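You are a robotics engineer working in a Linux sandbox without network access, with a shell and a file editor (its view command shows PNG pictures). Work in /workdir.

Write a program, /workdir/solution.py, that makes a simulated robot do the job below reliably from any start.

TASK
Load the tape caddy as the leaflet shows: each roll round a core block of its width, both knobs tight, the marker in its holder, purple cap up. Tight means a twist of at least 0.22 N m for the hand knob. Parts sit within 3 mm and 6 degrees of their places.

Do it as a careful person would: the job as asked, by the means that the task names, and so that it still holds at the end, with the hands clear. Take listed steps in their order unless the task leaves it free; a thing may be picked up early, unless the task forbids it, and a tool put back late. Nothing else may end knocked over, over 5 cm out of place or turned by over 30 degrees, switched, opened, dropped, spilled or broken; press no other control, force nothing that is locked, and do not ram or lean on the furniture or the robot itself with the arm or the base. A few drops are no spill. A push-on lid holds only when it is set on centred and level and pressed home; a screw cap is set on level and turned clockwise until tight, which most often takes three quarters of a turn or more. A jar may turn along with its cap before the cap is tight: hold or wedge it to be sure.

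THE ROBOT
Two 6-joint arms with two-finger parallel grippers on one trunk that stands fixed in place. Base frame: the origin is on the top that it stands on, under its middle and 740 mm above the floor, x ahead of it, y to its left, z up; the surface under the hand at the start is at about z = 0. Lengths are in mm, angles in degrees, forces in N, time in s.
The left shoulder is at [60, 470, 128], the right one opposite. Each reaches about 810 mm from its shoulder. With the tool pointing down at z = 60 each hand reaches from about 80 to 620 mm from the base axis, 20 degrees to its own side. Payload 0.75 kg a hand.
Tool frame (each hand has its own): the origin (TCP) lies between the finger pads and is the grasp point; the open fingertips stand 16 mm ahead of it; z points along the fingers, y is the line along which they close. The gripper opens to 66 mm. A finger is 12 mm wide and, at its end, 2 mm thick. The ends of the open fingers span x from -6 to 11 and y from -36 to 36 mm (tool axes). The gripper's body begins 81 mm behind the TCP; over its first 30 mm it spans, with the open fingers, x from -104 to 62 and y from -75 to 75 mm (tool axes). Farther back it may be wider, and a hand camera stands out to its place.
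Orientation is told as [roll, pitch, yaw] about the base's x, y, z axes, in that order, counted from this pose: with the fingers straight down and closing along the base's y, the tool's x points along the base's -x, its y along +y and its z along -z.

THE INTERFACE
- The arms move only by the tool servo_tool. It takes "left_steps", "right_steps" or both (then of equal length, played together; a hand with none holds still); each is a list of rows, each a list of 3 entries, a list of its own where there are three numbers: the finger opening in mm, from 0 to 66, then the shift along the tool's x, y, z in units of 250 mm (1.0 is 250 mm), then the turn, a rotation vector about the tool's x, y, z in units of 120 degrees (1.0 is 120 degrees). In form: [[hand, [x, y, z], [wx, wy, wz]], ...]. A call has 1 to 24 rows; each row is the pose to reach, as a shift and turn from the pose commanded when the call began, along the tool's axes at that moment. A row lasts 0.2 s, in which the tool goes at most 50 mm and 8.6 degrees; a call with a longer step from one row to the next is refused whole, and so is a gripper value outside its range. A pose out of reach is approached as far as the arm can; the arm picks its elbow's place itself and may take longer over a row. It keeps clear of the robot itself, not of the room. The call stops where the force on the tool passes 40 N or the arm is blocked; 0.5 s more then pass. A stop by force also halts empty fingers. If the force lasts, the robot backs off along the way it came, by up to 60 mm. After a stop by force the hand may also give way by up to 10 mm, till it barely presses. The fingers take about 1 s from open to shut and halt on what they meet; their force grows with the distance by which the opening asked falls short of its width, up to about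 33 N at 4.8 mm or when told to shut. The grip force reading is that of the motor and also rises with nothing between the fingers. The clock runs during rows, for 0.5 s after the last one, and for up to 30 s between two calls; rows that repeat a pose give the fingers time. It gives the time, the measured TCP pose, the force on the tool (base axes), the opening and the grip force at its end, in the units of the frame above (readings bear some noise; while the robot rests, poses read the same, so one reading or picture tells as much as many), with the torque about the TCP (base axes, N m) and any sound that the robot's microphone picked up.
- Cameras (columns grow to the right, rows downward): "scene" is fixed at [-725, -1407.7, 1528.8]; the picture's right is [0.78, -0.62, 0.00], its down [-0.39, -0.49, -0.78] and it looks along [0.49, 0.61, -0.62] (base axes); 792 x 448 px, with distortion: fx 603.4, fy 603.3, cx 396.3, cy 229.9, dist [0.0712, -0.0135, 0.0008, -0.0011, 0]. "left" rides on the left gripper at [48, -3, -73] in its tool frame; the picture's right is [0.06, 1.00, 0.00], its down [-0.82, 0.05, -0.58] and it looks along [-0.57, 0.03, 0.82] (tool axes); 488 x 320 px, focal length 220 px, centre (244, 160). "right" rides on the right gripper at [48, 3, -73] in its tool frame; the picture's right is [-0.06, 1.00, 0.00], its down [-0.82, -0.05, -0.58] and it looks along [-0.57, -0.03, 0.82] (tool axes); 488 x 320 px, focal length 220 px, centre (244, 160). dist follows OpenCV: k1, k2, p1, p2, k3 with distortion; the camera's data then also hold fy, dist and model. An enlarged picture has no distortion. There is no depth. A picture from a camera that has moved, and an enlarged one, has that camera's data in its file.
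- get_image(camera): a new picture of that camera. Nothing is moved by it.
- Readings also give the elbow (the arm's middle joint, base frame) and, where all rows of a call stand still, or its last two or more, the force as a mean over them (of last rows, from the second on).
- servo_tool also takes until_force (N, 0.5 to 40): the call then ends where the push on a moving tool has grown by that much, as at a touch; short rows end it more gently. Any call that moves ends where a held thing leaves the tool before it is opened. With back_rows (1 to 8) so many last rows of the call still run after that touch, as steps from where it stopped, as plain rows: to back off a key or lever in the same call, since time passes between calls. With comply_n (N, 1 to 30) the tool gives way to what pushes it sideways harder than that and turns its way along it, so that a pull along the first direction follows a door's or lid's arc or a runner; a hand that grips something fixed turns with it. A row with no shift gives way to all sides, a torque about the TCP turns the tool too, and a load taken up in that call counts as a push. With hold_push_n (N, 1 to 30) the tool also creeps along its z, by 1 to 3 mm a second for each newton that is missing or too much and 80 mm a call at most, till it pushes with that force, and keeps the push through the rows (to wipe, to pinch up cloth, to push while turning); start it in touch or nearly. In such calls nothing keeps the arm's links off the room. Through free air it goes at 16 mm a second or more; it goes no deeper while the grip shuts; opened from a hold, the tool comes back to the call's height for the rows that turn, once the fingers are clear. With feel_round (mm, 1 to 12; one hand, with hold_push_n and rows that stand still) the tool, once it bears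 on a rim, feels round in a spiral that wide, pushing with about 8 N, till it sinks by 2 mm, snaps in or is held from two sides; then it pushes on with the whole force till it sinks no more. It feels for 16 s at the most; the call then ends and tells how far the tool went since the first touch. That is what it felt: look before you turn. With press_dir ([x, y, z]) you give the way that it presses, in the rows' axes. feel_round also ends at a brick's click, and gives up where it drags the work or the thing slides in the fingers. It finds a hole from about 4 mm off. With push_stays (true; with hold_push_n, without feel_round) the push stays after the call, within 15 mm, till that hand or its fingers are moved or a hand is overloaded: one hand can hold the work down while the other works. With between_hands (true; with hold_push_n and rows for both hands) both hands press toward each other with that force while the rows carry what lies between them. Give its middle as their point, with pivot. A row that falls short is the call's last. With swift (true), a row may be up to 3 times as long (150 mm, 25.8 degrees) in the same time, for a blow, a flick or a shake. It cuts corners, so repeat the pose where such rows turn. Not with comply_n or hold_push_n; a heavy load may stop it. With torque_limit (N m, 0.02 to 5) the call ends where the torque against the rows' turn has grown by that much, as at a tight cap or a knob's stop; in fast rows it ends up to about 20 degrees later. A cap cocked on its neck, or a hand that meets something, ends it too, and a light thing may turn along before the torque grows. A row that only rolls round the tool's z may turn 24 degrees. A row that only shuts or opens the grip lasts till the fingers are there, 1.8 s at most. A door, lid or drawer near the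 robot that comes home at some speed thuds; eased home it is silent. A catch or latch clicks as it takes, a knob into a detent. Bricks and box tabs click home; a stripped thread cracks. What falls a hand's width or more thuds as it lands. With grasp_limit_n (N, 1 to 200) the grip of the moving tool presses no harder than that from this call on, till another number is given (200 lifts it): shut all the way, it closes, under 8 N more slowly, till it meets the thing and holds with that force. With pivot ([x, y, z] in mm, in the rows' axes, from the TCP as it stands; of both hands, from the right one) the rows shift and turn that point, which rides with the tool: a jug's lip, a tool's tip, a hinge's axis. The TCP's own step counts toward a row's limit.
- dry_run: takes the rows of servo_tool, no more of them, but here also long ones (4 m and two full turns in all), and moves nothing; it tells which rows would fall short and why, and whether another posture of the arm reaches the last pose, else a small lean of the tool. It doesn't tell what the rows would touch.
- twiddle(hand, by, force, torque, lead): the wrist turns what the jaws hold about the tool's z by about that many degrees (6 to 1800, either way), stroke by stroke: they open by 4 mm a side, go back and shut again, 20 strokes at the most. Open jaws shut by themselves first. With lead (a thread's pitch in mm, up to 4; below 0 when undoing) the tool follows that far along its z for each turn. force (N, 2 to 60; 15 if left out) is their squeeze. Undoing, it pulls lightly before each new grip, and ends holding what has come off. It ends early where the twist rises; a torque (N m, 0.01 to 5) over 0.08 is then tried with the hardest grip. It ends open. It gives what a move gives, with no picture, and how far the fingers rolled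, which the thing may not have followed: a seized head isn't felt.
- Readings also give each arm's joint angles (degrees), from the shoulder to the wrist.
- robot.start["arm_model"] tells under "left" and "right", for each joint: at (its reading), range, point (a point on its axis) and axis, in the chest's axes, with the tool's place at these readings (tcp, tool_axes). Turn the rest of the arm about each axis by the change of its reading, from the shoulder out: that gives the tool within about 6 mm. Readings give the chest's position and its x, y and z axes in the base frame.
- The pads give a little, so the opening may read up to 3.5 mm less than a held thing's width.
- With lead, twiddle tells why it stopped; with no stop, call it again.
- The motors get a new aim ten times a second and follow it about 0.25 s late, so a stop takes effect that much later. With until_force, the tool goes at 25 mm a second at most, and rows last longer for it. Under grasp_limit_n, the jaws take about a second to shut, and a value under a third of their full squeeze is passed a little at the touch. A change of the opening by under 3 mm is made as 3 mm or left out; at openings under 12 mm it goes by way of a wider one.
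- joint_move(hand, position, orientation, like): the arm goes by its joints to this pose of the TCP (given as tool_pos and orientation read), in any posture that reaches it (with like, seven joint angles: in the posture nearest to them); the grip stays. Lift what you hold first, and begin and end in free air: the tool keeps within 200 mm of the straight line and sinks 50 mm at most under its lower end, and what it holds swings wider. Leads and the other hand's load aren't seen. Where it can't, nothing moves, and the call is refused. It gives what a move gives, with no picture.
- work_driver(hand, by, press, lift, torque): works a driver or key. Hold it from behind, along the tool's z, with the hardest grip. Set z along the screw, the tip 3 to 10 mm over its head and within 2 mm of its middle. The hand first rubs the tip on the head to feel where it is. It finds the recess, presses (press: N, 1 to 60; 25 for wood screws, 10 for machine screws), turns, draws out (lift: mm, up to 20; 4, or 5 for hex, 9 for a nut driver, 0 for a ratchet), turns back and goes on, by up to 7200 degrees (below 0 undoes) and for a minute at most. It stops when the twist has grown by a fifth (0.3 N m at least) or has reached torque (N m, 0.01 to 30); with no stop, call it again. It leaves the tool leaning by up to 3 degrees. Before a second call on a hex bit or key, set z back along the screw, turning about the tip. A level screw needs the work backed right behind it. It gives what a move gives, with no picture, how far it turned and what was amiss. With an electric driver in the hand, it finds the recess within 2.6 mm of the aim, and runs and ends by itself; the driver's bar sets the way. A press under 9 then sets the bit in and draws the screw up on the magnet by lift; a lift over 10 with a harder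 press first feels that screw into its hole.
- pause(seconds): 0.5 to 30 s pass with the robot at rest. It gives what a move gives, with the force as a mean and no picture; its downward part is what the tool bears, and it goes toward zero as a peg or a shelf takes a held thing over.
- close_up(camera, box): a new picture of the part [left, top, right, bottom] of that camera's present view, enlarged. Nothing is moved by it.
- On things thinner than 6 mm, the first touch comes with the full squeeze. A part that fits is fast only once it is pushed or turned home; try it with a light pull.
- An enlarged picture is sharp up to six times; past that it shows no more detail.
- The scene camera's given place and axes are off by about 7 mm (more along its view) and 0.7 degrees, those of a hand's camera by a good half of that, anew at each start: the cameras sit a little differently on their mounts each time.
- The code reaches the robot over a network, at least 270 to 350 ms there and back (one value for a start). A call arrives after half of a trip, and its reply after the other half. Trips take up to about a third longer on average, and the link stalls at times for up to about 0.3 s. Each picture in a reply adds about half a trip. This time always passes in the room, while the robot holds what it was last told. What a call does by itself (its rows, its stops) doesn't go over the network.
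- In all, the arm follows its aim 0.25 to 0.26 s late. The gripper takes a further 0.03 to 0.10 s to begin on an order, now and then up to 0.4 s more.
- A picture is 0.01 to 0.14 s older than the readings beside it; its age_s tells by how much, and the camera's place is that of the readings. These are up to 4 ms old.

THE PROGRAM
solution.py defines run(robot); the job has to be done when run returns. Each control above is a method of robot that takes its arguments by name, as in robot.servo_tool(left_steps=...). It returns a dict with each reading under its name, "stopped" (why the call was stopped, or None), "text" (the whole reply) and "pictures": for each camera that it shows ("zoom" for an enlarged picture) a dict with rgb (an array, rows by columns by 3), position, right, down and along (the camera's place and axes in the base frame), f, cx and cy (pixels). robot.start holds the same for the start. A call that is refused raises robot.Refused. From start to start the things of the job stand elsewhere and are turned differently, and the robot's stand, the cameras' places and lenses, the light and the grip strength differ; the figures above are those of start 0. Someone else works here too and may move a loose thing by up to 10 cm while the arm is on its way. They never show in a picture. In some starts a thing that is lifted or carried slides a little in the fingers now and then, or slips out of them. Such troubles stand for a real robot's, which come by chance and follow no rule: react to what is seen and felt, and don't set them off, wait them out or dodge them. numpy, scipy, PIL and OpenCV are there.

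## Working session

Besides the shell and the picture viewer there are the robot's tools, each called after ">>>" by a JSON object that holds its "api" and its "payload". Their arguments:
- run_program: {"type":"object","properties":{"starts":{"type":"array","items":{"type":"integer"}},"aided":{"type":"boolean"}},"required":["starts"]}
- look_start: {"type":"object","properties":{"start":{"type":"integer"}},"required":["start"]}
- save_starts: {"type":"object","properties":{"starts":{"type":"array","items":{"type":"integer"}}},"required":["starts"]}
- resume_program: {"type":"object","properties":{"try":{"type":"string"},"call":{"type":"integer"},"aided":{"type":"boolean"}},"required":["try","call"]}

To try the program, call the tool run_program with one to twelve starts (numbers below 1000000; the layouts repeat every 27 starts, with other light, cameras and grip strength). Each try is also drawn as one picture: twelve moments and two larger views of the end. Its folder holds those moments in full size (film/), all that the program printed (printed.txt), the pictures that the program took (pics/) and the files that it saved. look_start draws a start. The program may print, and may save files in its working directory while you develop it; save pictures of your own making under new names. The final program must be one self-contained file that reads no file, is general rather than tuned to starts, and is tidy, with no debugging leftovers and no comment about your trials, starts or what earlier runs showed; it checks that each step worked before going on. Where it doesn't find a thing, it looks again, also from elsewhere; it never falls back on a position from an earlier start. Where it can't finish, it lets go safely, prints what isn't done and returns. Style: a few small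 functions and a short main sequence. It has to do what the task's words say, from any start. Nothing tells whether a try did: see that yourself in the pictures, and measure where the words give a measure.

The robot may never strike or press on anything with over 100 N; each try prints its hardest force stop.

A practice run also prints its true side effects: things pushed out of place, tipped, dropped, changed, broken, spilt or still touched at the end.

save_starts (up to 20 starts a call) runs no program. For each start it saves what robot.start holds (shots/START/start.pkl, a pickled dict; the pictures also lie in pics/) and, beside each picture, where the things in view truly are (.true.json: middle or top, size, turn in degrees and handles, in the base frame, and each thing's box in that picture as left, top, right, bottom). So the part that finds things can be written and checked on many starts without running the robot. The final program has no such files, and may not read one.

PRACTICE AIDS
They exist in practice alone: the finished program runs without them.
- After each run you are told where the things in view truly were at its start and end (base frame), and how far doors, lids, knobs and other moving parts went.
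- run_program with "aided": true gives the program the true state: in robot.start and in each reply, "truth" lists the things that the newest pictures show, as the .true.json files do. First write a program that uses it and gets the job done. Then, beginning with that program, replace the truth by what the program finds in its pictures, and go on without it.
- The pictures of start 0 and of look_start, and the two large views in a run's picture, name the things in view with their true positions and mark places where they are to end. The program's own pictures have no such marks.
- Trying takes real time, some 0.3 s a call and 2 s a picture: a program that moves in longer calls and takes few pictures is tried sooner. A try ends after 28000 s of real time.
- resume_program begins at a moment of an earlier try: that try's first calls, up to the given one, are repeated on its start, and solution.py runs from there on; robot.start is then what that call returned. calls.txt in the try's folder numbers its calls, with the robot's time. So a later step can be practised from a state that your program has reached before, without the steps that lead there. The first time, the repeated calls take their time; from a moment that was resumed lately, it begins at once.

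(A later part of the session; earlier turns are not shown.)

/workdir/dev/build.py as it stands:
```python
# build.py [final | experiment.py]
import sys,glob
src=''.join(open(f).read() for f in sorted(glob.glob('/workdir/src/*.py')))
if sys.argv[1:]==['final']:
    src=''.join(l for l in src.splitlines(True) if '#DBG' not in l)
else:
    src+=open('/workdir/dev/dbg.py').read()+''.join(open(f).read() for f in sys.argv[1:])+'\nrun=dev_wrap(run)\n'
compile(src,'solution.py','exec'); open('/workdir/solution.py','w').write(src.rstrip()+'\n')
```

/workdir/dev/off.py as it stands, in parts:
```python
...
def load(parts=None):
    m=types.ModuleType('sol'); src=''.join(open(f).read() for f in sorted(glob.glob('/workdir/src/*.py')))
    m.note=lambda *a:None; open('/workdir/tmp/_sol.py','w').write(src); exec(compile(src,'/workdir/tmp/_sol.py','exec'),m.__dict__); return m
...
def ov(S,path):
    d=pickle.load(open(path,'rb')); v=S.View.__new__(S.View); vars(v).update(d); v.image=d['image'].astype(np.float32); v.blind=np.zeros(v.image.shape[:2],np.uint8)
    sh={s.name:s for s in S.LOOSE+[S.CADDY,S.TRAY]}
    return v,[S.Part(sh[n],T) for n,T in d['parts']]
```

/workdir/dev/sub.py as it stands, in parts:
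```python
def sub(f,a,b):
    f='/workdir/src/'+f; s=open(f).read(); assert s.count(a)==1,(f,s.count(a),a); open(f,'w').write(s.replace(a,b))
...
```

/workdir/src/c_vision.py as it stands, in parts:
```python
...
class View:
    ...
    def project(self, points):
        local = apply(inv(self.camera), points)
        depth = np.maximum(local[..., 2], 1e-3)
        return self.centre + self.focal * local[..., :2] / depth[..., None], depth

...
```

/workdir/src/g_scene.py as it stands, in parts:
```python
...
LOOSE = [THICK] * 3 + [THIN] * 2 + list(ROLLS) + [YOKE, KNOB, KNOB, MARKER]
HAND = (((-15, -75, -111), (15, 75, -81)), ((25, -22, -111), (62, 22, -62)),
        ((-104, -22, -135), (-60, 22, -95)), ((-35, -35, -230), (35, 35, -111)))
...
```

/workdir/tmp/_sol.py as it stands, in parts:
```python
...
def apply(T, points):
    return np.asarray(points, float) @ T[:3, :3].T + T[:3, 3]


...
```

```bash
cd /workdir && cat dev/dbg.py dev/e13.py dev/e14.py dev/sub.py dev/lg.sh dev/off.py
```

```text
# ---- dev only
import pickle, time, traceback
_out=[]; _link=[None]
def note(*a):
    with np.printoptions(precision=2,suppress=True,linewidth=200):
        _out.append(f"[{_link[0].n if _link[0] else 0} {_link[0].t if _link[0] else 0:.0f}] "+' '.join(f'{x:.2f}' if isinstance(x,float) else str(x) for x in a))
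class Log:
    def __init__(s,robot):
        s.r=robot; s.log=[]; s.Refused=robot.Refused; s.start=robot.start; s.n=0; s.t=0; s.add('start',{},robot.start); _link[0]=s; s.snaps={}
    def add(s,n,k,r):
        d={a:b for a,b in r.items() if a not in('pictures',)}
        d['pictures']={c:{a:b for a,b in p.items() if a!='rgb'} for c,p in r.get('pictures',{}).items()}
        s.log.append((n,k,d)); s.elbow=max(vars(s).get('elbow',0),r.get('left_elbow',[0,0,0])[1]); s.t=r.get('t',s.t)
    def __getattr__(s,n):
        def f(**k):
            r=getattr(s.r,n)(**k); s.n+=1; s.add(n,k,r); return r
        return f
def dev_wrap(fn):
    def run(robot):
        rb=Log(robot)
        try: fn(rb)
        except Exception: note(traceback.format_exc()); print(traceback.format_exc()[-600:])
        finally:
            note('max elbow y',rb.elbow)
            pickle.dump(rb.log,open('log.pkl','wb')); pickle.dump(rb.snaps,open('snaps.pkl','wb')); open('out.txt','w').write('\n'.join(_out)+'\n')
    return run
SHAPES={s.name:s for s in LOOSE+[CADDY,TRAY]}
def snap(scene,label):
    L=_link[0]; P=scene.parts
    L.snaps[L.n]=dict(label=label,parts=[(p.shape.name,p.pose.copy()) for p in P],loaded=[P.index(p) for p in scene.loaded],extra={k:v for k,v in vars(scene).items() if isinstance(v,(int,float,str))},
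        arms=[dict(errors=a.errors.copy(),asked_gap=a.asked_gap,passing=a.passing,grip=a.grip,held=P.index(a.held) if a.held else None,model=a.model,chest=a.chest) for a in scene.arms])
    note('SNAP',label)
def restore(robot,run,n):
    s=pickle.load(open(f'/workdir/runs/{run}/snaps.pkl','rb'))[n]
    robot.start=dict(robot.start); robot.start['arm_model']={h:a['model'] for h,a in zip(('left','right'),s['arms'])}; robot.start.setdefault('chest position',s['arms'][0]['chest'])
    robot.log[0][2]['arm_model']=robot.start['arm_model']; robot.n=n; robot.first=n
    scene=Scene(robot); scene.parts=[Part(SHAPES[k],T) for k,T in s['parts']]; scene.caddy=scene.parts[0]; scene.loaded=[scene.parts[i] for i in s['loaded']] if 'loaded' in s else [p for p in scene.parts[3:] if np.linalg.norm(p.pose[:2,3]-scene.caddy.pose[:2,3])<100]
    for a,d in zip(scene.arms,s['arms']):
        a.errors,a.asked_gap,a.grip,a.doubt=d['errors'],d['asked_gap'],d['grip'],2.0; a.passing=d.get('passing',False); a.held=None if d['held'] is None else scene.parts[d['held']]
    return scene
def show(view,parts,label,n=None):
    import os; os.makedirs('ov',exist_ok=True); k=2
    pickle.dump(dict(image=view.image.round().astype(np.uint8),camera=view.camera,tool=view.tool,gap=view.gap,focal=view.focal,centre=view.centre,fingers=view.fingers,parts=[(p.shape.name,p.pose) for p in parts]),open(f'ov/{_link[0].n:04d}_{label}.pkl','wb'))
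    im=cv2.resize(np.clip(view.image[:,:,::-1],0,255).astype(np.uint8),None,fx=k,fy=k,interpolation=cv2.INTER_CUBIC)
    for p in parts[:n]:
        X=view.edges(p,parts)[0]
        for u in view.project(X)[0]: cv2.circle(im,(int((u[0]+.5)*k),int((u[1]+.5)*k)),1,(255,0,255),-1)
    cv2.imwrite(f'ov/{_link[0].n:04d}_{label}.jpg',im)
def brief(r): return ' | '.join(l for l in r['text'].split('\n') if not l.startswith(('left_','chest','right_')))
def go_on(scene):
    try:
        for step in LEAFLET[len(scene.loaded):]:
            snap(scene,f"step {len(scene.loaded)}"); load(scene,*step)
    except Trouble as t: note('GAVE UP',t); print(t)
    withdraw(scene)
def truth_of(arm,name):
    r=arm.link.robot.log[-1][2]
    return [(t['centre'],t.get('tilt')) for t in r.get('truth',[]) if name.split()[0] in t['name']]
def lay(scene,arm,part,lean,pitch,roll,z,at):
    """take with this lean, hold tilted low over `at`, let go"""
    global holds
    old=holds
    holds=lambda shape,a,passing:[h for h in old(shape,a,True) if abs(h[2,1])<.5 and abs(wrapped(np.arctan2(-h[2,0],-h[2,2])/DEG-lean))<3]
    try: ok=pick(scene,[arm],part,True)
    finally: holds=old
    if not ok: raise Trouble('lay: no hold')
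    goal=pose(*at[:2],z,at[2])@pose(pitch=pitch,roll=roll)@DOWN
    scene.travel(arm,raised(goal,50)); arm.move(goal,step=15); arm.jaws(66); release(arm,0)
def trial(scene,part,lays):
    home=part.pose; arm=scene.left if home[1,3]>0 else scene.right
    note('=== TRIAL',part.shape.name)
    for a in lays:
        lay(scene,arm,part,*a); scene.search(arm,part); note('truth',truth_of(arm,part.shape.name))
    for k in range(3):
        try: fetch(scene,arm,part); break
        except Trouble as t:
            note('TROUBLE',t); recover(scene,part); note('truth',truth_of(arm,part.shape.name))
    else: raise Trouble('gave up')
    note('=== OK')
    goal=tool_for(arm,home,arm.bearing(home)); scene.travel(arm,raised(goal,70)); arm.move(raised(goal,25),step=15)
    arm.feel(raised(goal,-3),within=4.5); part.pose=pose(*part.pose[:2,3],home[2,3],yaw_of(part.pose)); release(arm,16)
def run(robot):
    scene=restore(robot,'022_start5',64); L,R=scene.arms
    scene.travel(R,pose(200,-230,170,90,-25)@DOWN)
    for yaw in (0,-90):
        scene.travel(L,pose(230,90,150,yaw)@DOWN); v=R.look(); show(v,[],'hand')
        pickle.dump(L.tool(),open(f'ov/tool{yaw}.pkl','wb'))
    for shape,k,lays in TRIALS:
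        part=sorted([p for p in scene.parts if p.shape is shape],key=lambda p:p.pose[0,3])[k]
        try: trial(scene,part,lays)
        except Trouble as t:
            note('=== FAILED',t)
            try: withdraw(scene)
            except Trouble: pass
TRIALS=[(THICK,0,[(0,0,50,52,(190,-170,60))]),
        (KNOB,0,[(40,45,0,28,(170,-230,0))]),
        (GREEN,0,[(50,35,0,66,(200,120,20))]),
        (THIN,1,[(0,0,62,62,(190,-170,60))])]
def sub(f,a,b):
    f='/workdir/src/'+f; s=open(f).read(); assert s.count(a)==1,(f,s.count(a),a); open(f,'w').write(s.replace(a,b))
def swap(f,start,end,new):
    """replace from the line starting with `start` up to (not including) `end`"""
    f='/workdir/src/'+f; s=open(f).read(); assert s.count(start)==1,(f,start,s.count(start)); i=s.index(start); j=len(s) if end is None else s.index(end,i+1); open(f,'w').write(s[:i]+new+s[j:])
#!/bin/bash
# lg.sh run [from-pattern] : condensed log
sed -n "/${2:-caddy \[}/,\$p" /workdir/runs/$1/out.txt | grep -v -E '^\[[0-9 ]*\] (found|SNAP (bef|sett|low)|confirm .* 0\.[789][0-9] |gap )' | sed -E 's/ +/ /g; s/\[ /[/g' | cut -c1-160
# offline helpers: rebuild Views from logged runs
import sys,os,glob,json,pickle,types
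import numpy as np, cv2
sys.path.insert(0,'/workdir/dev'); from mont import mont
np.set_printoptions(precision=2,suppress=True,linewidth=190)
def load(parts=None):
    m=types.ModuleType('sol'); src=''.join(open(f).read() for f in sorted(glob.glob('/workdir/src/*.py')))
    m.note=lambda *a:None; open('/workdir/tmp/_sol.py','w').write(src); exec(compile(src,'/workdir/tmp/_sol.py','exec'),m.__dict__); return m
def loadpic(path):
    d=json.load(open(path[:-4]+'.json')); d={k:(np.array(v) if isinstance(v,list) else v) for k,v in d.items()}
    d['rgb']=cv2.imread(path)[:,:,::-1].copy(); return d
class Fake:
    def __init__(s,start): s.start=start; s.last=start; s.Refused=Exception
def views(S,run):
    log=pickle.load(open(run+'/log.pkl','rb')); fs=[f for f in sorted(glob.glob(run+'/pics/*.png'),key=lambda f:int(os.path.basename(f).split('_')[0])) if '/000_' not in f]
    link=S.Link(Fake(log[0][2])); arms={h:S.Arm(link,h) for h in('left','right')}; out=[];k=0
    for i,(n,kw,r) in enumerate(log):
        if 'left_tool_pos' in r: link.state=r
        if n in('get_image','close_up'):
            if kw['camera']!='scene':
                v=S.View(arms[kw['camera']],loadpic(fs[k])); v.file=fs[k]; v.i=i; v.truth=r.get('truth'); out.append(v)
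            k+=1
    return log,arms,out
def draw(S,v,parts,k=2,col=(0,255,0),fingers=False):
    im=cv2.resize(np.clip(v.image[:,:,::-1],0,255).astype(np.uint8),None,fx=k,fy=k,interpolation=cv2.INTER_CUBIC)
    for p in parts:
        X=v.edges(p,parts)[0]
        for u in v.project(X)[0]: cv2.circle(im,(int((u[0]+.5)*k),int((u[1]+.5)*k)),1,col,-1)
    if fingers:
        for s in(-1,1):
            for xs in(-1,1):
                for ys in(0,1):
                    u=v.project(S.apply(v.tool,[(xs*h,s*(v.gap/2+ys*t),z) for z,h,t in S.FINGER]))[0]
                    cv2.polylines(im,[np.clip((u+.5)*k,-3000,3000).astype(np.int32)],False,(0,255,255),1)
    return im
def ov(S,path):
    d=pickle.load(open(path,'rb')); v=S.View.__new__(S.View); vars(v).update(d); v.image=d['image'].astype(np.float32); v.blind=np.zeros(v.image.shape[:2],np.uint8)
    sh={s.name:s for s in S.LOOSE+[S.CADDY,S.TRAY]}
    return v,[S.Part(sh[n],T) for n,T in d['parts']]
```

>>> {"api": "resume_program", "payload": {"try": "022_start5", "call": 64, "aided": true}}

```text
start 5: the program ran to its end; ended at 316 s after 131 calls; force stops 2, the hardest at 49 N; side effects: none; picture: runs/024_start5/film.png
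truly, at the start (base frame, mm): caddy base middle [395.0, -9.0, 72.0], turned -88.0 degrees; thick core block middle [234.0, -472.0, 25.0], turned 41.0 degrees; blue court tape middle [263.0, 240.0, 31.0], turned -90.0 degrees; thin core block middle [446.0, -235.0, 19.0], turned -90.0 degrees; green court tape middle [320.0, 360.0, 19.0], turned -90.0 degrees; thick core block middle [310.0, -235.0, 31.0], turned -90.0 degrees; red court tape middle [453.0, 360.0, 31.0], turned -90.0 degrees; thick core block middle [514.0, -235.0, 31.0], turned -90.0 degrees; orange court tape middle [493.0, 240.0, 31.0], turned -90.0 degrees; thin core block middle [378.0, -235.0, 19.0], turned -90.0 degrees; yellow court tape middle [378.0, 240.0, 19.0], turned -90.0 degrees; carrying yoke middle [348.0, -318.0, 13.0], turned 0.0 degrees; chalk marker middle [508.0, -380.0, 65.0], turned -90.0 degrees; hand knob middle [231.0, -383.0, 17.0], turned 93.0 degrees; hand knob middle [392.0, -479.0, 11.0], turned 70.0 degrees; parts tray middle [378.0, -300.0, 13.0], turned -90.0 degrees
truly, at the end (base frame, mm): caddy base middle [395.0, -9.0, 72.0], turned -88.0 degrees; thick core block middle [230.0, -473.0, 25.0], turned 47.0 degrees; blue court tape middle [263.0, 240.0, 31.0], turned -90.0 degrees; thin core block middle [172.0, -1.0, 13.0], turned -90.0 degrees; green court tape middle [187.0, -99.0, 13.0], turned -152.0 degrees; thick core block middle [313.0, -232.0, 31.0], turned -92.0 degrees; red court tape middle [453.0, 360.0, 31.0], turned -90.0 degrees; thick core block middle [516.0, -234.0, 31.0], turned -90.0 degrees; orange court tape middle [493.0, 240.0, 31.0], turned -90.0 degrees; thin core block middle [380.0, -233.0, 19.0], turned -90.0 degrees;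 yellow court tape middle [378.0, 240.0, 19.0], turned -90.0 degrees; carrying yoke middle [350.0, -316.0, 13.0], turned 0.0 degrees; chalk marker middle [510.0, -379.0, 65.0], turned -90.0 degrees; hand knob middle [190.0, 100.0, 11.0], turned 22.0 degrees; hand knob middle [392.0, -479.0, 11.0], turned 70.0 degrees; parts tray middle [380.0, -298.0, 13.0], turned -90.0 degrees
```

```bash
cd /workdir && cat runs/024_start5/out.txt | sed -E 's/ +/ /g; s/\[ /[/g' | cut -c1-220; ls runs/024_start5/ov; cat runs/024_start5/printed.txt
```

```text
[69 106] === TRIAL thick core block
[72 109] pick right thick core block [237.77 -469.53 45.41] 40.58 0.00 0
[74 112] confirm thick core block 0.96 [-0.44 -0.18 0.1 0. -0. -0.19]
[76 114] confirm thick core block 0.95 [-0.01 -0.22 -0.04 0. -0.01 0.3 ]
[77 117] feel [-1.68 1.17 -2.1 -0.1 0.09 0.23] [0.1, 0.1, 2.8]
[78 118] feel [0.11 1.05 0.23 0.26 0.14 -0.07] [-0.4, -1.2, 2.9]
[79 120] gap 33.00 30.00
[81 122] regard thick core block 0.95 [0.1 -0.73 -0.7 0.23 0.14 0.23] 33.00
[96 151] cand [167.33 -149.7 0. ] 0.8066759
[96 151] cand [159.33 -145.7 0. ] 0.68013084
[96 151] cand [175.33 -153.7 0. ] 0.63527155
[96 151] cand [171.33 -141.7 0. ] 0.6036789
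[96 151] cand [195.33 -277.7 32. ] 0.54634213
[96 151] cand [183.33 -149.7 0. ] 0.54308003
[96 151] cand [239.33 -205.7 16. ] 0.5330762
[96 151] cand [231.33 -209.7 0. ] 0.52537477
[96 151] cand [155.33 -137.7 0. ] 0.5177368
[96 151] cand [271.33 -225.7 72. ] 0.5138057
[96 151] cand [175.33 -149.7 16. ] 0.51058036
[96 151] cand [231.33 -221.7 0. ] 0.5100203
[96 151] found thick core block [168.53 -148.36 24.49] 0.00 0.97 [198.05 160.74 106.36]
[96 151] SNAP locate 8 4
[96 151] truth [([166.0, -149.0, 25.0], 0), ([310.0, -234.0, 31.0], 0), ([514.0, -235.0, 31.0], 0)]
[98 151] pick right thick core block [168.73 -147.96 44.93] 62.98 20.00 0
[100 167] confirm thick core block 0.94 [-0.58 -0.98 0.01 0.01 -0.01 0.06]
[102 169] confirm thick core block 0.95 [-0.24 -0.34 0.02 0.02 -0.01 -0.04]
[103 172] feel [1.22 -0.81 -1.99 -0.32 0.27 -0.33] [-0.8, 0.6, 2.6]
[104 174] feel [-1.5 0.54 0.6 -0.26 -0.07 0.17] [-0.8, -0.4, 1.7]
[105 175] gap 33.00 30.20
[107 177] regard thick core block 0.93 [-0.97 -2.41 0.65 -0.01 -0.73 0.2 ] 33.00
[107 177] === OK
[110 184] feel [-1.64 0.02 -4.08 -0.23 0.25 0.1 ] [-4.1, 0.2, 11.2]
[113 189] === TRIAL hand knob
[119 189] pick right hand knob [238.82 -384.31 26.67] 160.97 40.00 0
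[122 196] confirm hand knob 0.85 [-0.77 -0.09 -0.2 0. 0. -1.32]
[124 198] confirm hand knob 0.87 [-0.61 -0.03 -0.2 0. 0. 1.05]
[125 201] feel [-1.33 -0.94 -0.53 -0.14 0.21 -0.11] [1.1, 0.5, 2.4]
[126 203] feel [0.62 0.18 0.19 -0.16 -0.1 -0.18] [1.4, 0.1, 2.6]
[127 204] gap 30.80 30.20
[129 206] regard hand knob 0.85 [-0.69 0.01 0.76 -0.12 -0.84 0.25] 30.80
[134 218] stopped right stopped in row 5 (right hand): the force on the tool passed its limit at 49 N (the readings are from after the [172.1 -224.99 57.23] [-1.4, -1.1, 1.3]
[134 218] === FAILED the right arm was stopped: stopped in row 5 (right hand): the force on the tool passed its limit at 49 N (the readings are from after the stop); the commanded pose is now the measured one
[135 218] set_down right [189.63 94.59 20.2 ] 90.00 39.51 0.00
[140 230] feel [-1.88 -0.86 -3.36 -0.37 0.23 0.05] [0.1, -1.4, 5.1]
[145 240] === TRIAL green tape
[147 240] pick left green tape [278.49 354.02 26.36] -76.29 49.99 0
[149 243] confirm green tape 0.94 [-0.47 -0.02 -0.19 -0. -0.01 -0. ]
[151 246] confirm green tape 0.89 [-0.12 0.66 0. -0.02 -0.01 -0. ]
[152 248] feel [-1.16 0.38 -0.57 0.22 0.18 -0. ] [1.2, 1.1, 3.8]
[153 250] feel [-1.96 -0.76 -2.16 0.01 0.35 -0.29] [2.7, 0.4, 6.4]
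[154 251] feel [-1.35 0.7 -0.71 -0.2 0.5 0.19] [2.6, 1.3, 8.4]
[156 253] gap 17.90 30.10
[156 253] === FAILED the fingers missed the green tape
[160 253] set_down left [162.29 -62.03 22.02] -140.00 49.54 0.00
[165 265] feel [-1.54 4.08 -9.58 1.33 0.37 -0.03] [0.1, 0.9, 7.1]
[166 267] feel [-1.37 3.84 -9.14 1.94 0.31 0.06] [-1.0, 0.6, 14.6]
[171 277] === TRIAL thin core block
[173 277] pick right thin core block [448.45 -231.78 31.58] 90.02 0.00 0
[175 280] confirm thin core block 0.95 [1.79 0.89 -0.19 0. 0. -0.15]
[177 283] confirm thin core block 0.95 [-0.33 0.13 -0.15 0. -0. 0.13]
[178 286] feel [0.16 -2.6 0.68 -0.19 0.15 -0.26] [0.6, 0.5, 2.5]
[179 287] feel [1.87 -1.4 1.1 0.11 -0.35 0.14] [-2.3, -1.4, 0.7]
[180 289] gap 33.00 30.20
[182 290] regard thin core block 0.93 [-0.23 1.53 -0.34 -0.12 -0.85 0.25] 33.00
[185 297] stopped right stopped in row 5 (right hand): the force on the tool passed its limit at 40 N (the readings are from after the [191.64 -167.74 76.82] [0.8, -0.7, 3.7]
[185 297] === FAILED the right arm was stopped: stopped in row 5 (right hand): the force on the tool passed its limit at 40 N (the readings are from after the stop); the commanded pose is now the measured one
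[186 297] set_down right [174.6 4.02 24.09] 90.00 0.99 0.00
[191 307] feel [0.36 0.5 -2.38 -0.2 0.05 -0.15] [-0.8, 0.5, 4.5]
[195 316] max elbow y 493.90
0067_hand.jpg
0067_hand.pkl
0069_hand.jpg
0069_hand.pkl
0074_confirm.jpg
0074_confirm.pkl
0076_confirm.jpg
0076_confirm.pkl
0081_regard.jpg
0081_regard.pkl
0096_locate0.jpg
0096_locate0.pkl
0096_locate1.jpg
0096_locate1.pkl
0096_locate2.jpg
0096_locate2.pkl
0096_locate3.jpg
0096_locate3.pkl
0100_confirm.jpg
0100_confirm.pkl
0102_confirm.jpg
0102_confirm.pkl
0107_regard.jpg
0107_regard.pkl
0122_confirm.jpg
0122_confirm.pkl
0124_confirm.jpg
0124_confirm.pkl
0129_regard.jpg
0129_regard.pkl
0149_confirm.jpg
0149_confirm.pkl
0151_confirm.jpg
0151_confirm.pkl
0175_confirm.jpg
0175_confirm.pkl
0177_confirm.jpg
0177_confirm.pkl
0182_regard.jpg
0182_regard.pkl
tool-90.pkl
tool0.pkl
```

View /workdir/runs/024_start5/film.png

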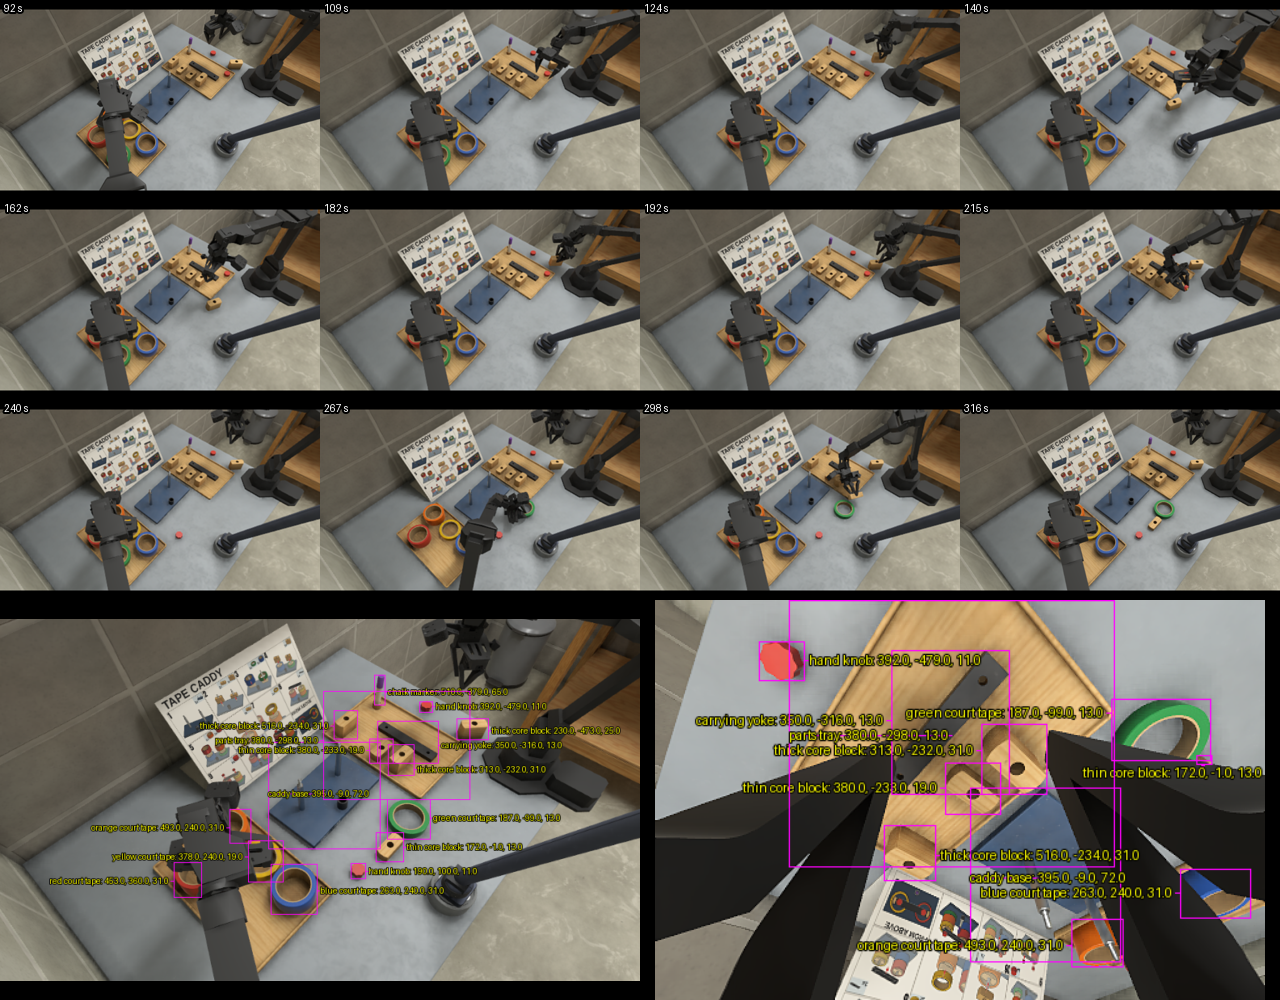

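```bash
cd /workdir/dev && cat > d29.py <<'E'
from off import *
S=load()
ims=[]
for f,y in(('0067',0),('0069',-90)):
    v,_=ov(S,f'/workdir/runs/024_start5/ov/{f}_hand.pkl'); T=pickle.load(open(f'/workdir/runs/024_start5/ov/tool{y}.pkl','rb'))
    k=2.6
    im=cv2.resize(np.clip((v.image[:,:,::-1]/255)**0.55*255,0,255).astype(np.uint8),None,fx=k,fy=k,interpolation=cv2.INTER_CUBIC)
    for lo,hi in S.HAND:
        C=np.array(list(S.product(*zip(lo,hi))),float)
        u=(v.project(S.apply(T,C))[0]+.5)*k
        for i in range(8):
            for j in range(i):
                if (C[i]!=C[j]).sum()==1: cv2.line(im,tuple(u[i].astype(int)),tuple(u[j].astype(int)),(0,255,255),1)
    ims.append(im)
cv2.imwrite('/workdir/tmp/m.png',np.vstack(ims))
E
python3 d29.py
```

```text
(no output)
```

View /workdir/tmp/m.png

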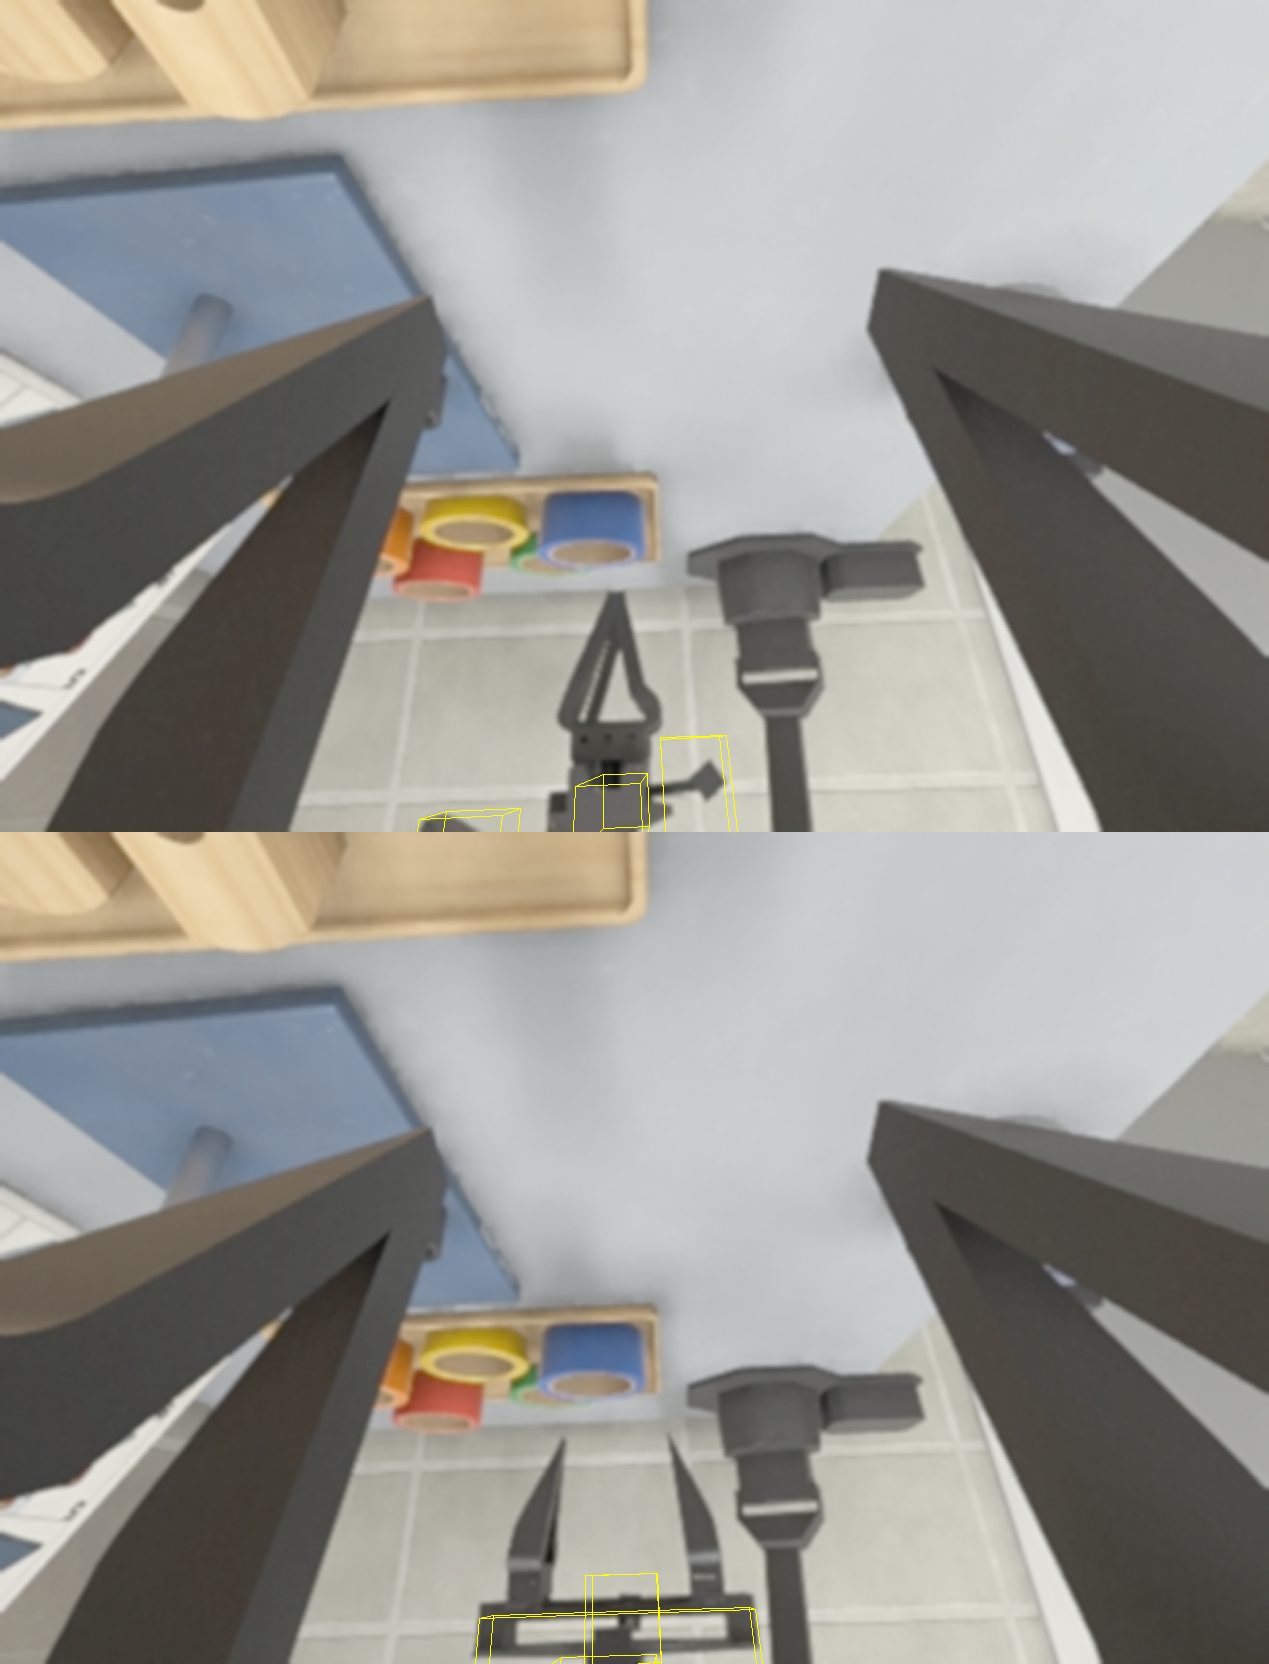

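```bash
cd /workdir/dev && python3 - <<'E'
from sub import *
sub('g_scene.py','HAND = (((-15, -75, -111), (15, 75, -81))','HAND = (((-15, -75, -111), (15, 75, -74))')
E
cd /workdir && python3 dev/build.py && cp -r src bak/src_v4
```

```text
(no output)
```

>>> {"api": "run_program", "payload": {"starts": [3,8], "aided": true}}

```text
start 3: the program ran to its end; ended at 1323 s after 741 calls; force stops 0; side effects: none; picture: runs/025_start3/film.png
truly, at the start (base frame, mm): caddy base middle [396.0, 3.0, 72.0], turned -85.0 degrees; thick core block middle [161.0, -252.0, 25.0], turned -96.0 degrees; blue court tape middle [253.0, 237.0, 31.0], turned -91.0 degrees; thin core block middle [446.0, -235.0, 19.0], turned -90.0 degrees; green court tape middle [312.0, 356.0, 19.0], turned -91.0 degrees; thick core block middle [310.0, -235.0, 31.0], turned -90.0 degrees; red court tape middle [445.0, 353.0, 31.0], turned -91.0 degrees; thick core block middle [514.0, -235.0, 31.0], turned -90.0 degrees; orange court tape middle [483.0, 232.0, 31.0], turned -91.0 degrees; thin core block middle [378.0, -235.0, 19.0], turned -90.0 degrees; yellow court tape middle [368.0, 235.0, 19.0], turned -91.0 degrees; carrying yoke middle [326.0, -326.0, 13.0], turned 8.0 degrees; chalk marker middle [508.0, -380.0, 65.0], turned -90.0 degrees; hand knob middle [388.0, -402.0, 17.0], turned -60.0 degrees; parts tray middle [378.0, -300.0, 13.0], turned -90.0 degrees; parts tray middle [369.0, 294.0, 8.0], turned -91.0 degrees
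truly, at the end (base frame, mm): caddy base middle [392.0, 3.0, 72.0], turned -85.0 degrees; thick core block middle [403.0, 79.0, 43.0], turned -82.0 degrees; blue court tape middle [401.0, 79.0, 43.0], turned -146.0 degrees; green court tape middle [414.0, -70.0, 31.0], turned -131.0 degrees; thick core block middle [404.0, 78.0, 93.0], turned -85.0 degrees; red court tape middle [404.0, 78.0, 93.0], turned -159.0 degrees; thick core block middle [416.0, -70.0, 68.0], turned -84.0 degrees; orange court tape middle [418.0, -70.0, 68.0], turned -126.0 degrees; thin core block middle [416.0, -70.0, 106.0], turned -85.0 degrees; yellow court tape middle [417.0, -70.0, 106.0], turned -114.0 degrees; carrying yoke middle [409.0, 5.0, 128.0], turned 95.0 degrees; chalk marker middle [334.0, -2.0, 77.0], turned -44.0 degrees; hand knob middle [416.0, -71.0, 145.0], turned 48.0 degrees; hand knob middle [404.0, 79.0, 145.0], turned 26.0 degrees; parts tray middle [375.0, -301.0, 13.0], turned -90.0 degrees; parts tray middle [369.0, 295.0, 8.0], turned -91.0 degrees
Trying again: the blue tape did not go down
The caddy is loaded.

start 8: the program ran to its end; ended at 1087 s after 619 calls; force stops 0; side effects: none; picture: runs/025_start8/film.png
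truly, at the start (base frame, mm): caddy base middle [397.0, -16.0, 72.0], turned -89.0 degrees; thick core block middle [242.0, -235.0, 31.0], turned -90.0 degrees; blue court tape middle [237.0, 240.0, 31.0], turned -90.0 degrees; thin core block middle [446.0, -235.0, 19.0], turned -90.0 degrees; green court tape middle [295.0, 360.0, 19.0], turned -90.0 degrees; thick core block middle [310.0, -235.0, 31.0], turned -90.0 degrees; red court tape middle [428.0, 359.0, 31.0], turned -90.0 degrees; thick core block middle [514.0, -235.0, 31.0], turned -90.0 degrees; orange court tape middle [467.0, 239.0, 31.0], turned -90.0 degrees; thin core block middle [378.0, -235.0, 19.0], turned -90.0 degrees; yellow court tape middle [352.0, 240.0, 19.0], turned -90.0 degrees; carrying yoke middle [316.0, -333.0, 13.0], turned -1.0 degrees; chalk marker middle [508.0, -380.0, 65.0], turned -90.0 degrees; hand knob middle [277.0, -400.0, 17.0], turned -113.0 degrees; hand knob middle [396.0, -400.0, 17.0], turned 29.0 degrees; parts tray middle [378.0, -300.0, 13.0], turned -90.0 degrees
truly, at the end (base frame, mm): caddy base middle [397.0, -16.0, 72.0], turned -89.0 degrees; blue court tape middle [415.0, 59.0, 43.0], turned -165.0 degrees; green court tape middle [415.0, -90.0, 31.0], turned -134.0 degrees; thick core block middle [414.0, 60.0, 93.0], turned -89.0 degrees; red court tape middle [414.0, 60.0, 93.0], turned -162.0 degrees; thick core block middle [416.0, -90.0, 68.0], turned -89.0 degrees; orange court tape middle [418.0, -90.0, 68.0], turned -132.0 degrees; thin core block middle [416.0, -90.0, 106.0], turned -89.0 degrees; yellow court tape middle [415.0, -90.0, 106.0], turned -114.0 degrees; carrying yoke middle [414.0, -16.0, 128.0], turned 91.0 degrees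; chalk marker middle [509.0, -379.0, 65.0], turned -90.0 degrees; hand knob middle [205.0, 1.0, 11.0], turned -63.0 degrees; hand knob middle [396.0, -399.0, 17.0], turned 29.0 degrees; parts tray middle [352.0, 300.0, 8.0], turned -90.0 degrees; parts tray middle [379.0, -298.0, 13.0], turned -90.0 degrees
Trying again: the knob's thread did not take
Trying again: the knob's thread did not take
Trying again: the knob's thread did not take
Trying again: the knob's thread did not take
Trying again: the knob's thread did not take
Trying again: the knob's thread did not take
Not finished: the hand knob could not be put in its place. Not in place: hand knob, hand knob, marker.
```

```bash
cd /workdir && dev/lg.sh 025_start8 "step 10" | cut -c1-200; grep -E "placed|max elbow" runs/025_start8/out.txt
```

```text
[438 742] SNAP step 10
[440 742] pick right yoke [276.87 -332.97 25.16] -0.42 15.01 0
[445 752] feel [0.24 0.86 -2.15 0.19 0.07 0.24] [0.5, 0.7, 2.7]
[446 753] feel [0.04 -2. 0.39 -0.12 0.05 -0.27] [0.2, 0.4, 2.4]
[449 757] regard yoke 0.96 [-1.08 1.16 -0.22 -0.44 -0.33 0.07] 31.30
[452 763] regard yoke 0.93 [-0.13 0.07 -0.67 -0.12 -0.02 0.01] 31.30
[452 763] caddy_in 0.84 [-0.19 0.2 0.15 0.25 0.04 0.11]
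[452 763] caddy_in 0.84 [-0.02 0.03 0.15 0.26 0.04 0.01]
[455 771] settle [-0.5 1.31 -0.98 -0.29 0. 0.36]
[456 773] settle [-0.49 -1.84 0.83 0.21 -0.01 -0.03]
[457 776] settle [0.79 2.71 -0.69 0.02 0.09 -0.21]
[458 778] settle [0.63 -2.42 0.33 -0.08 -0.1 -0.16]
[459 780] settle [-0.31 -0.02 -0.49 -0.18 -0. -0.03]
[460 780] regard yoke 0.95 [-0.04 -0.11 0.47 0.79 0.04 -0.14] 31.30
[460 780] off [-0.39 -0.24 -0.18]
[461 784] feel [1.05 -0.67 -9.34 -0.65 0.62 0.02] [3.7, 4.1, 1.4]
[462 785] feel [1.07 -0.26 -5.83 -0.65 0.42 -0.04] [-2.7, -2.7, -1.4]
[463 786] feel [0.84 -0.17 -2.93 -0.26 0.42 0.06] [-6.9, -6.3, 1.8]
[467 792] caddy_in 0.86 [-0.09 -0.07 -0.36 0.39 0.05 -0. ]
[467 792] caddy_in 0.88 [-0.02 0.01 -0.35 0.4 0.04 -0.02]
[467 792] placed yoke 0.91 [-0.58 0.74 -0.06 -0.57 0.06 0.08]
[467 792] SNAP step 11
[469 792] pick right hand knob [279.36 -400.38 28.69] 89.18 0.00 0
[474 802] feel [-0.2 0.53 0.74 0.12 0.15 -0.39] [0.4, -0.6, 3.4]
[475 803] feel [-0.01 0.48 -0.45 0.18 -0.05 0.09] [0.9, -0.2, 3.7]
[478 807] regard hand knob 0.91 [-1.04 0.57 0.41 0.41 -0.38 -0.32] 30.70
[479 807] set_down right [205.21 -0.49 23.46] 90.00 0.66 0.00
[482 816] feel [-1.1 -2.24 -2.87 -0.47 -0.14 0.49] [-0.1, -1.6, 7.6]
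[489 826] pick left hand knob [206.11 2.34 23. ] -90.19 0.00 0
[494 835] feel [2.34 0.47 -1.42 -0.07 -0.08 -0.05] [0.2, -0.9, 3.6]
[495 836] feel [2.03 1.32 -0.14 -0.08 -0.05 -0.01] [-0.1, -1.2, 2.9]
[498 840] regard hand knob 0.92 [-0.62 -2.6 0.5 -0.22 -1.58 -0.01] 30.70
[501 847] regard hand knob 0.81 [0.25 0.68 -0.25 -0.66 0.79 0.22] 30.70
[501 847] caddy_in 0.89 [0.35 -3.32 1.28 0.28 -0.43 0.07]
[501 847] caddy_in 0.90 [0.08 -0.67 1.44 0.15 -0.45 0.04]
[504 855] settle [-0.97 -0.8 -0.64 -0.19 0.1 -0.36]
[505 857] settle [-0.22 -0.38 0.12 0.16 -0.15 0.21]
[506 857] regard hand knob 0.88 [0.6 -0.34 -0.6 0.77 0.33 0.01] 30.70
[506 857] off [-0.55 0.25 -0.5 ]
[510 868] thread 0.16 2.82 [-6.43 0.67 -1.84 -2.81 2.74 -0.18 -1.7 -0.08 -1.6 ]
[511 872] TROUBLE the knob's thread did not take
[511 872] SNAP trouble
[513 874] regard hand knob 0.89 [-0.14 0.09 -0.13 -0.21 0.26 -0.51] 30.70
[516 877] regard hand knob 0.83 [-0.43 0.18 0.65 -0.47 -0.65 0.53] 30.70
[516 877] caddy_in 0.88 [-0.16 -0.43 1.57 0.15 -0.52 -0.06]
[516 877] caddy_in 0.89 [-0.02 -0.07 1.57 0.13 -0.52 -0. ]
[519 885] settle [1.01 1.81 0.41 -0.25 0.04 0.04]
[520 887] settle [0.55 0.12 -0.87 0.16 -0.02 -0.2 ]
[521 887] regard hand knob 0.89 [0.43 -0.16 0.04 0.53 0.39 0. ] 30.70
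[521 887] off [0.35 0.59 -0.84]
[525 898] thread 1.71 2.61 [-5.44 0.55 -2.21 -2.61 3.1 -1.23 -0.78 0.29 -1.37]
[526 902] TROUBLE the knob's thread did not take
[526 902] SNAP trouble
[528 904] regard hand knob 0.91 [-0.06 0.06 -0.15 -0.15 0.18 -0.34] 30.70
[531 908] regard hand knob 0.85 [-0.26 0.16 -0.29 0.46 -0.39 0.82] 30.70
[531 908] caddy_in 0.89 [0.15 0.09 1.63 0.14 -0.46 0.1 ]
[531 908] caddy_in 0.89 [0.03 -0.02 1.64 0.14 -0.46 0.02]
[534 915] settle [0.92 -0.59 3.5 -0.56 -0.21 -0.09]
[535 917] settle [-1.35 0. 0.56 -0.06 -0.14 0.03]
[536 920] settle [-1.45 -0.1 -0.54 -0.08 0.07 0.14]
[537 922] settle [2.42 0.61 -0.17 0.14 -0.23 -0.12]
[538 925] settle [-0.39 -0.39 -0.33 0.12 -0.03 -0.19]
[539 925] regard hand knob 0.89 [0.58 -0.36 -0.07 0.22 0.13 -0.25] 30.70
[539 925] off [-0.81 0.19 -0.41]
[543 936] thread 0.59 3.38 [-5.37 -0.47 -1.35 -3.08 2.69 -0.98 -0.18 3.21 -2.35]
[544 940] TROUBLE the knob's thread did not take
[544 940] SNAP trouble
[546 942] regard hand knob 0.88 [-0.42 -0.23 0.29 1.36 0.37 0.3 ] 30.70
[549 945] regard hand knob 0.89 [0.12 0.09 -0.01 -0.55 -0.47 -0.48] 30.70
[549 945] caddy_in 0.89 [0.1 -0.24 1.57 0.14 -0.42 0.04]
[549 945] caddy_in 0.89 [0.02 -0.06 1.58 0.13 -0.43 0.01]
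[552 952] settle [-1.68 -1.02 0.17 -0.45 0.12 -0.13]
[553 955] settle [0.55 1.27 0.5 0.37 -0.01 -0.01]
[554 957] settle [0.53 0.77 -0.43 0.29 -0.22 0.01]
[555 960] settle [0.66 -1.42 -1.51 -0.01 -0.14 0.02]
[556 962] settle [-1.7 0.96 1.26 -0.16 0.24 -0.06]
[557 965] settle [0.85 -0.33 0.44 -0.22 -0.17 -0.08]
[559 967] regard hand knob 0.88 [0.19 0.03 -0.35 0.29 0.16 0.25] 30.70
[559 967] off [1.68 -0.07 -1.21]
[561 972] settle [-2.05 -0.08 9.72 -0.76 -0.25 -0.22]
[562 975] settle [2.42 1.91 4.91 -0.21 -0.79 0.08]
[563 977] settle [0.68 -0.17 3.08 -0.26 -0.19 0.08]
[564 980] settle [-0.15 -0.39 0.96 -0.09 0.03 -0.12]
[565 980] regard hand knob 0.88 [0. 0. 0.26 -0.09 -0.08 -0.13] 30.70
[565 980] off [-0.16 -0.42 1.23]
[569 991] thread 0.00 2.27 [-4.83 0.21 -0.01 -2.29 2.95 -1.71 -0.85 -0.5 -2.04]
[570 995] TROUBLE the knob's thread did not take
[570 995] SNAP trouble
[572 997] regard hand knob 0.91 [-0.45 0.23 0.11 -0.58 0.01 -0.47] 30.70
[575 1001] regard hand knob 0.89 [-0.01 0.17 0.12 -0.4 -0.46 0.2 ] 30.70
[575 1001] caddy_in 0.88 [-0.24 -0.04 1.57 0.12 -0.43 -0.03]
[575 1001] caddy_in 0.88 [-0.02 -0. 1.56 0.12 -0.43 -0.01]
[578 1008] settle [-1.13 -0.43 -0.54 0.03 -0.22 0.03]
[579 1010] settle [1.59 0.3 0.71 0.07 0.26 -0.14]
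[580 1013] settle [0.42 0.68 0.2 -0. 0.07 0.2 ]
[581 1013] regard hand knob 0.90 [0.44 -0.34 -0.6 0.79 0.41 0.32] 30.70
[581 1013] off [0.01 1.08 -0.41]
[585 1024] thread -0.71 2.05 [-4.22 -0.27 -0.37 -2.46 2.87 -1.55 -1.2 0.42 -0.68]
[586 1028] TROUBLE the knob's thread did not take
[586 1028] SNAP trouble
[588 1030] regard hand knob 0.89 [0.17 -0.11 0.5 -0.5 0.36 -0.73] 30.70
[591 1034] regard hand knob 0.81 [-0.41 0.06 -0.39 0.28 -0.75 0.82] 30.70
[591 1034] caddy_in 0.88 [0.07 -0.1 1.61 0.16 -0.47 -0.13]
[591 1034] caddy_in 0.88 [-0. -0.01 1.62 0.16 -0.47 -0. ]
[594 1041] settle [-3.14 0.13 9.66 -0.2 -0.52 -0.17]
[595 1043] settle [1.53 2.76 4.87 -0.34 -0.33 0.19]
[596 1046] settle [-0.24 0.76 2.29 -0.16 -0.01 0.08]
[597 1048] settle [-0.44 -0.23 1.98 -0.46 -0.03 0.1 ]
[598 1048] regard hand knob 0.88 [0.46 -0.11 0.14 0.31 0.15 0.05] 30.70
[598 1048] off [-0.57 0.04 2.14]
[602 1059] thread -2.42 2.53 [-7.33 0.6 1.9 -4.54 2.57 3.2 -2.64 -0.17 0.57]
[603 1063] TROUBLE the knob's thread did not take
[603 1063] SNAP trouble
[605 1065] regard hand knob 0.90 [-0.26 0.45 -0.13 -0.78 0.37 -0.7 ] 30.70
[605 1065] GAVE UP the hand knob could not be put in its place
[611 1065] set_down left [206.6 -1.37 22.56] -40.00 0.68 0.00
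[614 1078] feel [-0.71 0.59 -3.16 0.45 0.13 0.28] [0.4, -3.0, 10.5]
[619 1087] max elbow y 497.00
[120 219] placed thick core block 0.90 [-0.06 -0.47 -0.51 -0.45 -0.44 -0.58]
[146 264] placed thin core block 0.89 [-0.32 -0.83  0.94 -0.11  0.12  0.07]
[171 305] placed blue tape 0.95 [ 0.84 -0.75 -0.09 -0.48  1.01 -0.  ]
[218 382] placed green tape 0.95 [-1.04  0.83 -0.34 -0.11 -0.18 -0.  ]
[262 450] placed thick core block 0.93 [-0.55  0.83  0.1   0.04 -0.05  0.43]
[288 495] placed thick core block 0.93 [-0.1  -0.89  0.86 -0.07 -0.04  0.34]
[316 541] placed red tape 0.97 [ 0.57  0.01 -1.2  -0.27  0.49  0.  ]
[366 626] placed orange tape 0.95 [ 0.87  0.62  0.14  0.42  0.77 -0.  ]
[389 662] placed thin core block 0.92 [-0.71 -0.91  0.64 -0.25  0.32  0.21]
[438 742] placed yellow tape 0.98 [-1.08  1.    0.15 -0.25  0.15  0.  ]
[467 792] placed yoke 0.91 [-0.58  0.74 -0.06 -0.57  0.06  0.08]
[619 1087] max elbow y 497.00
```

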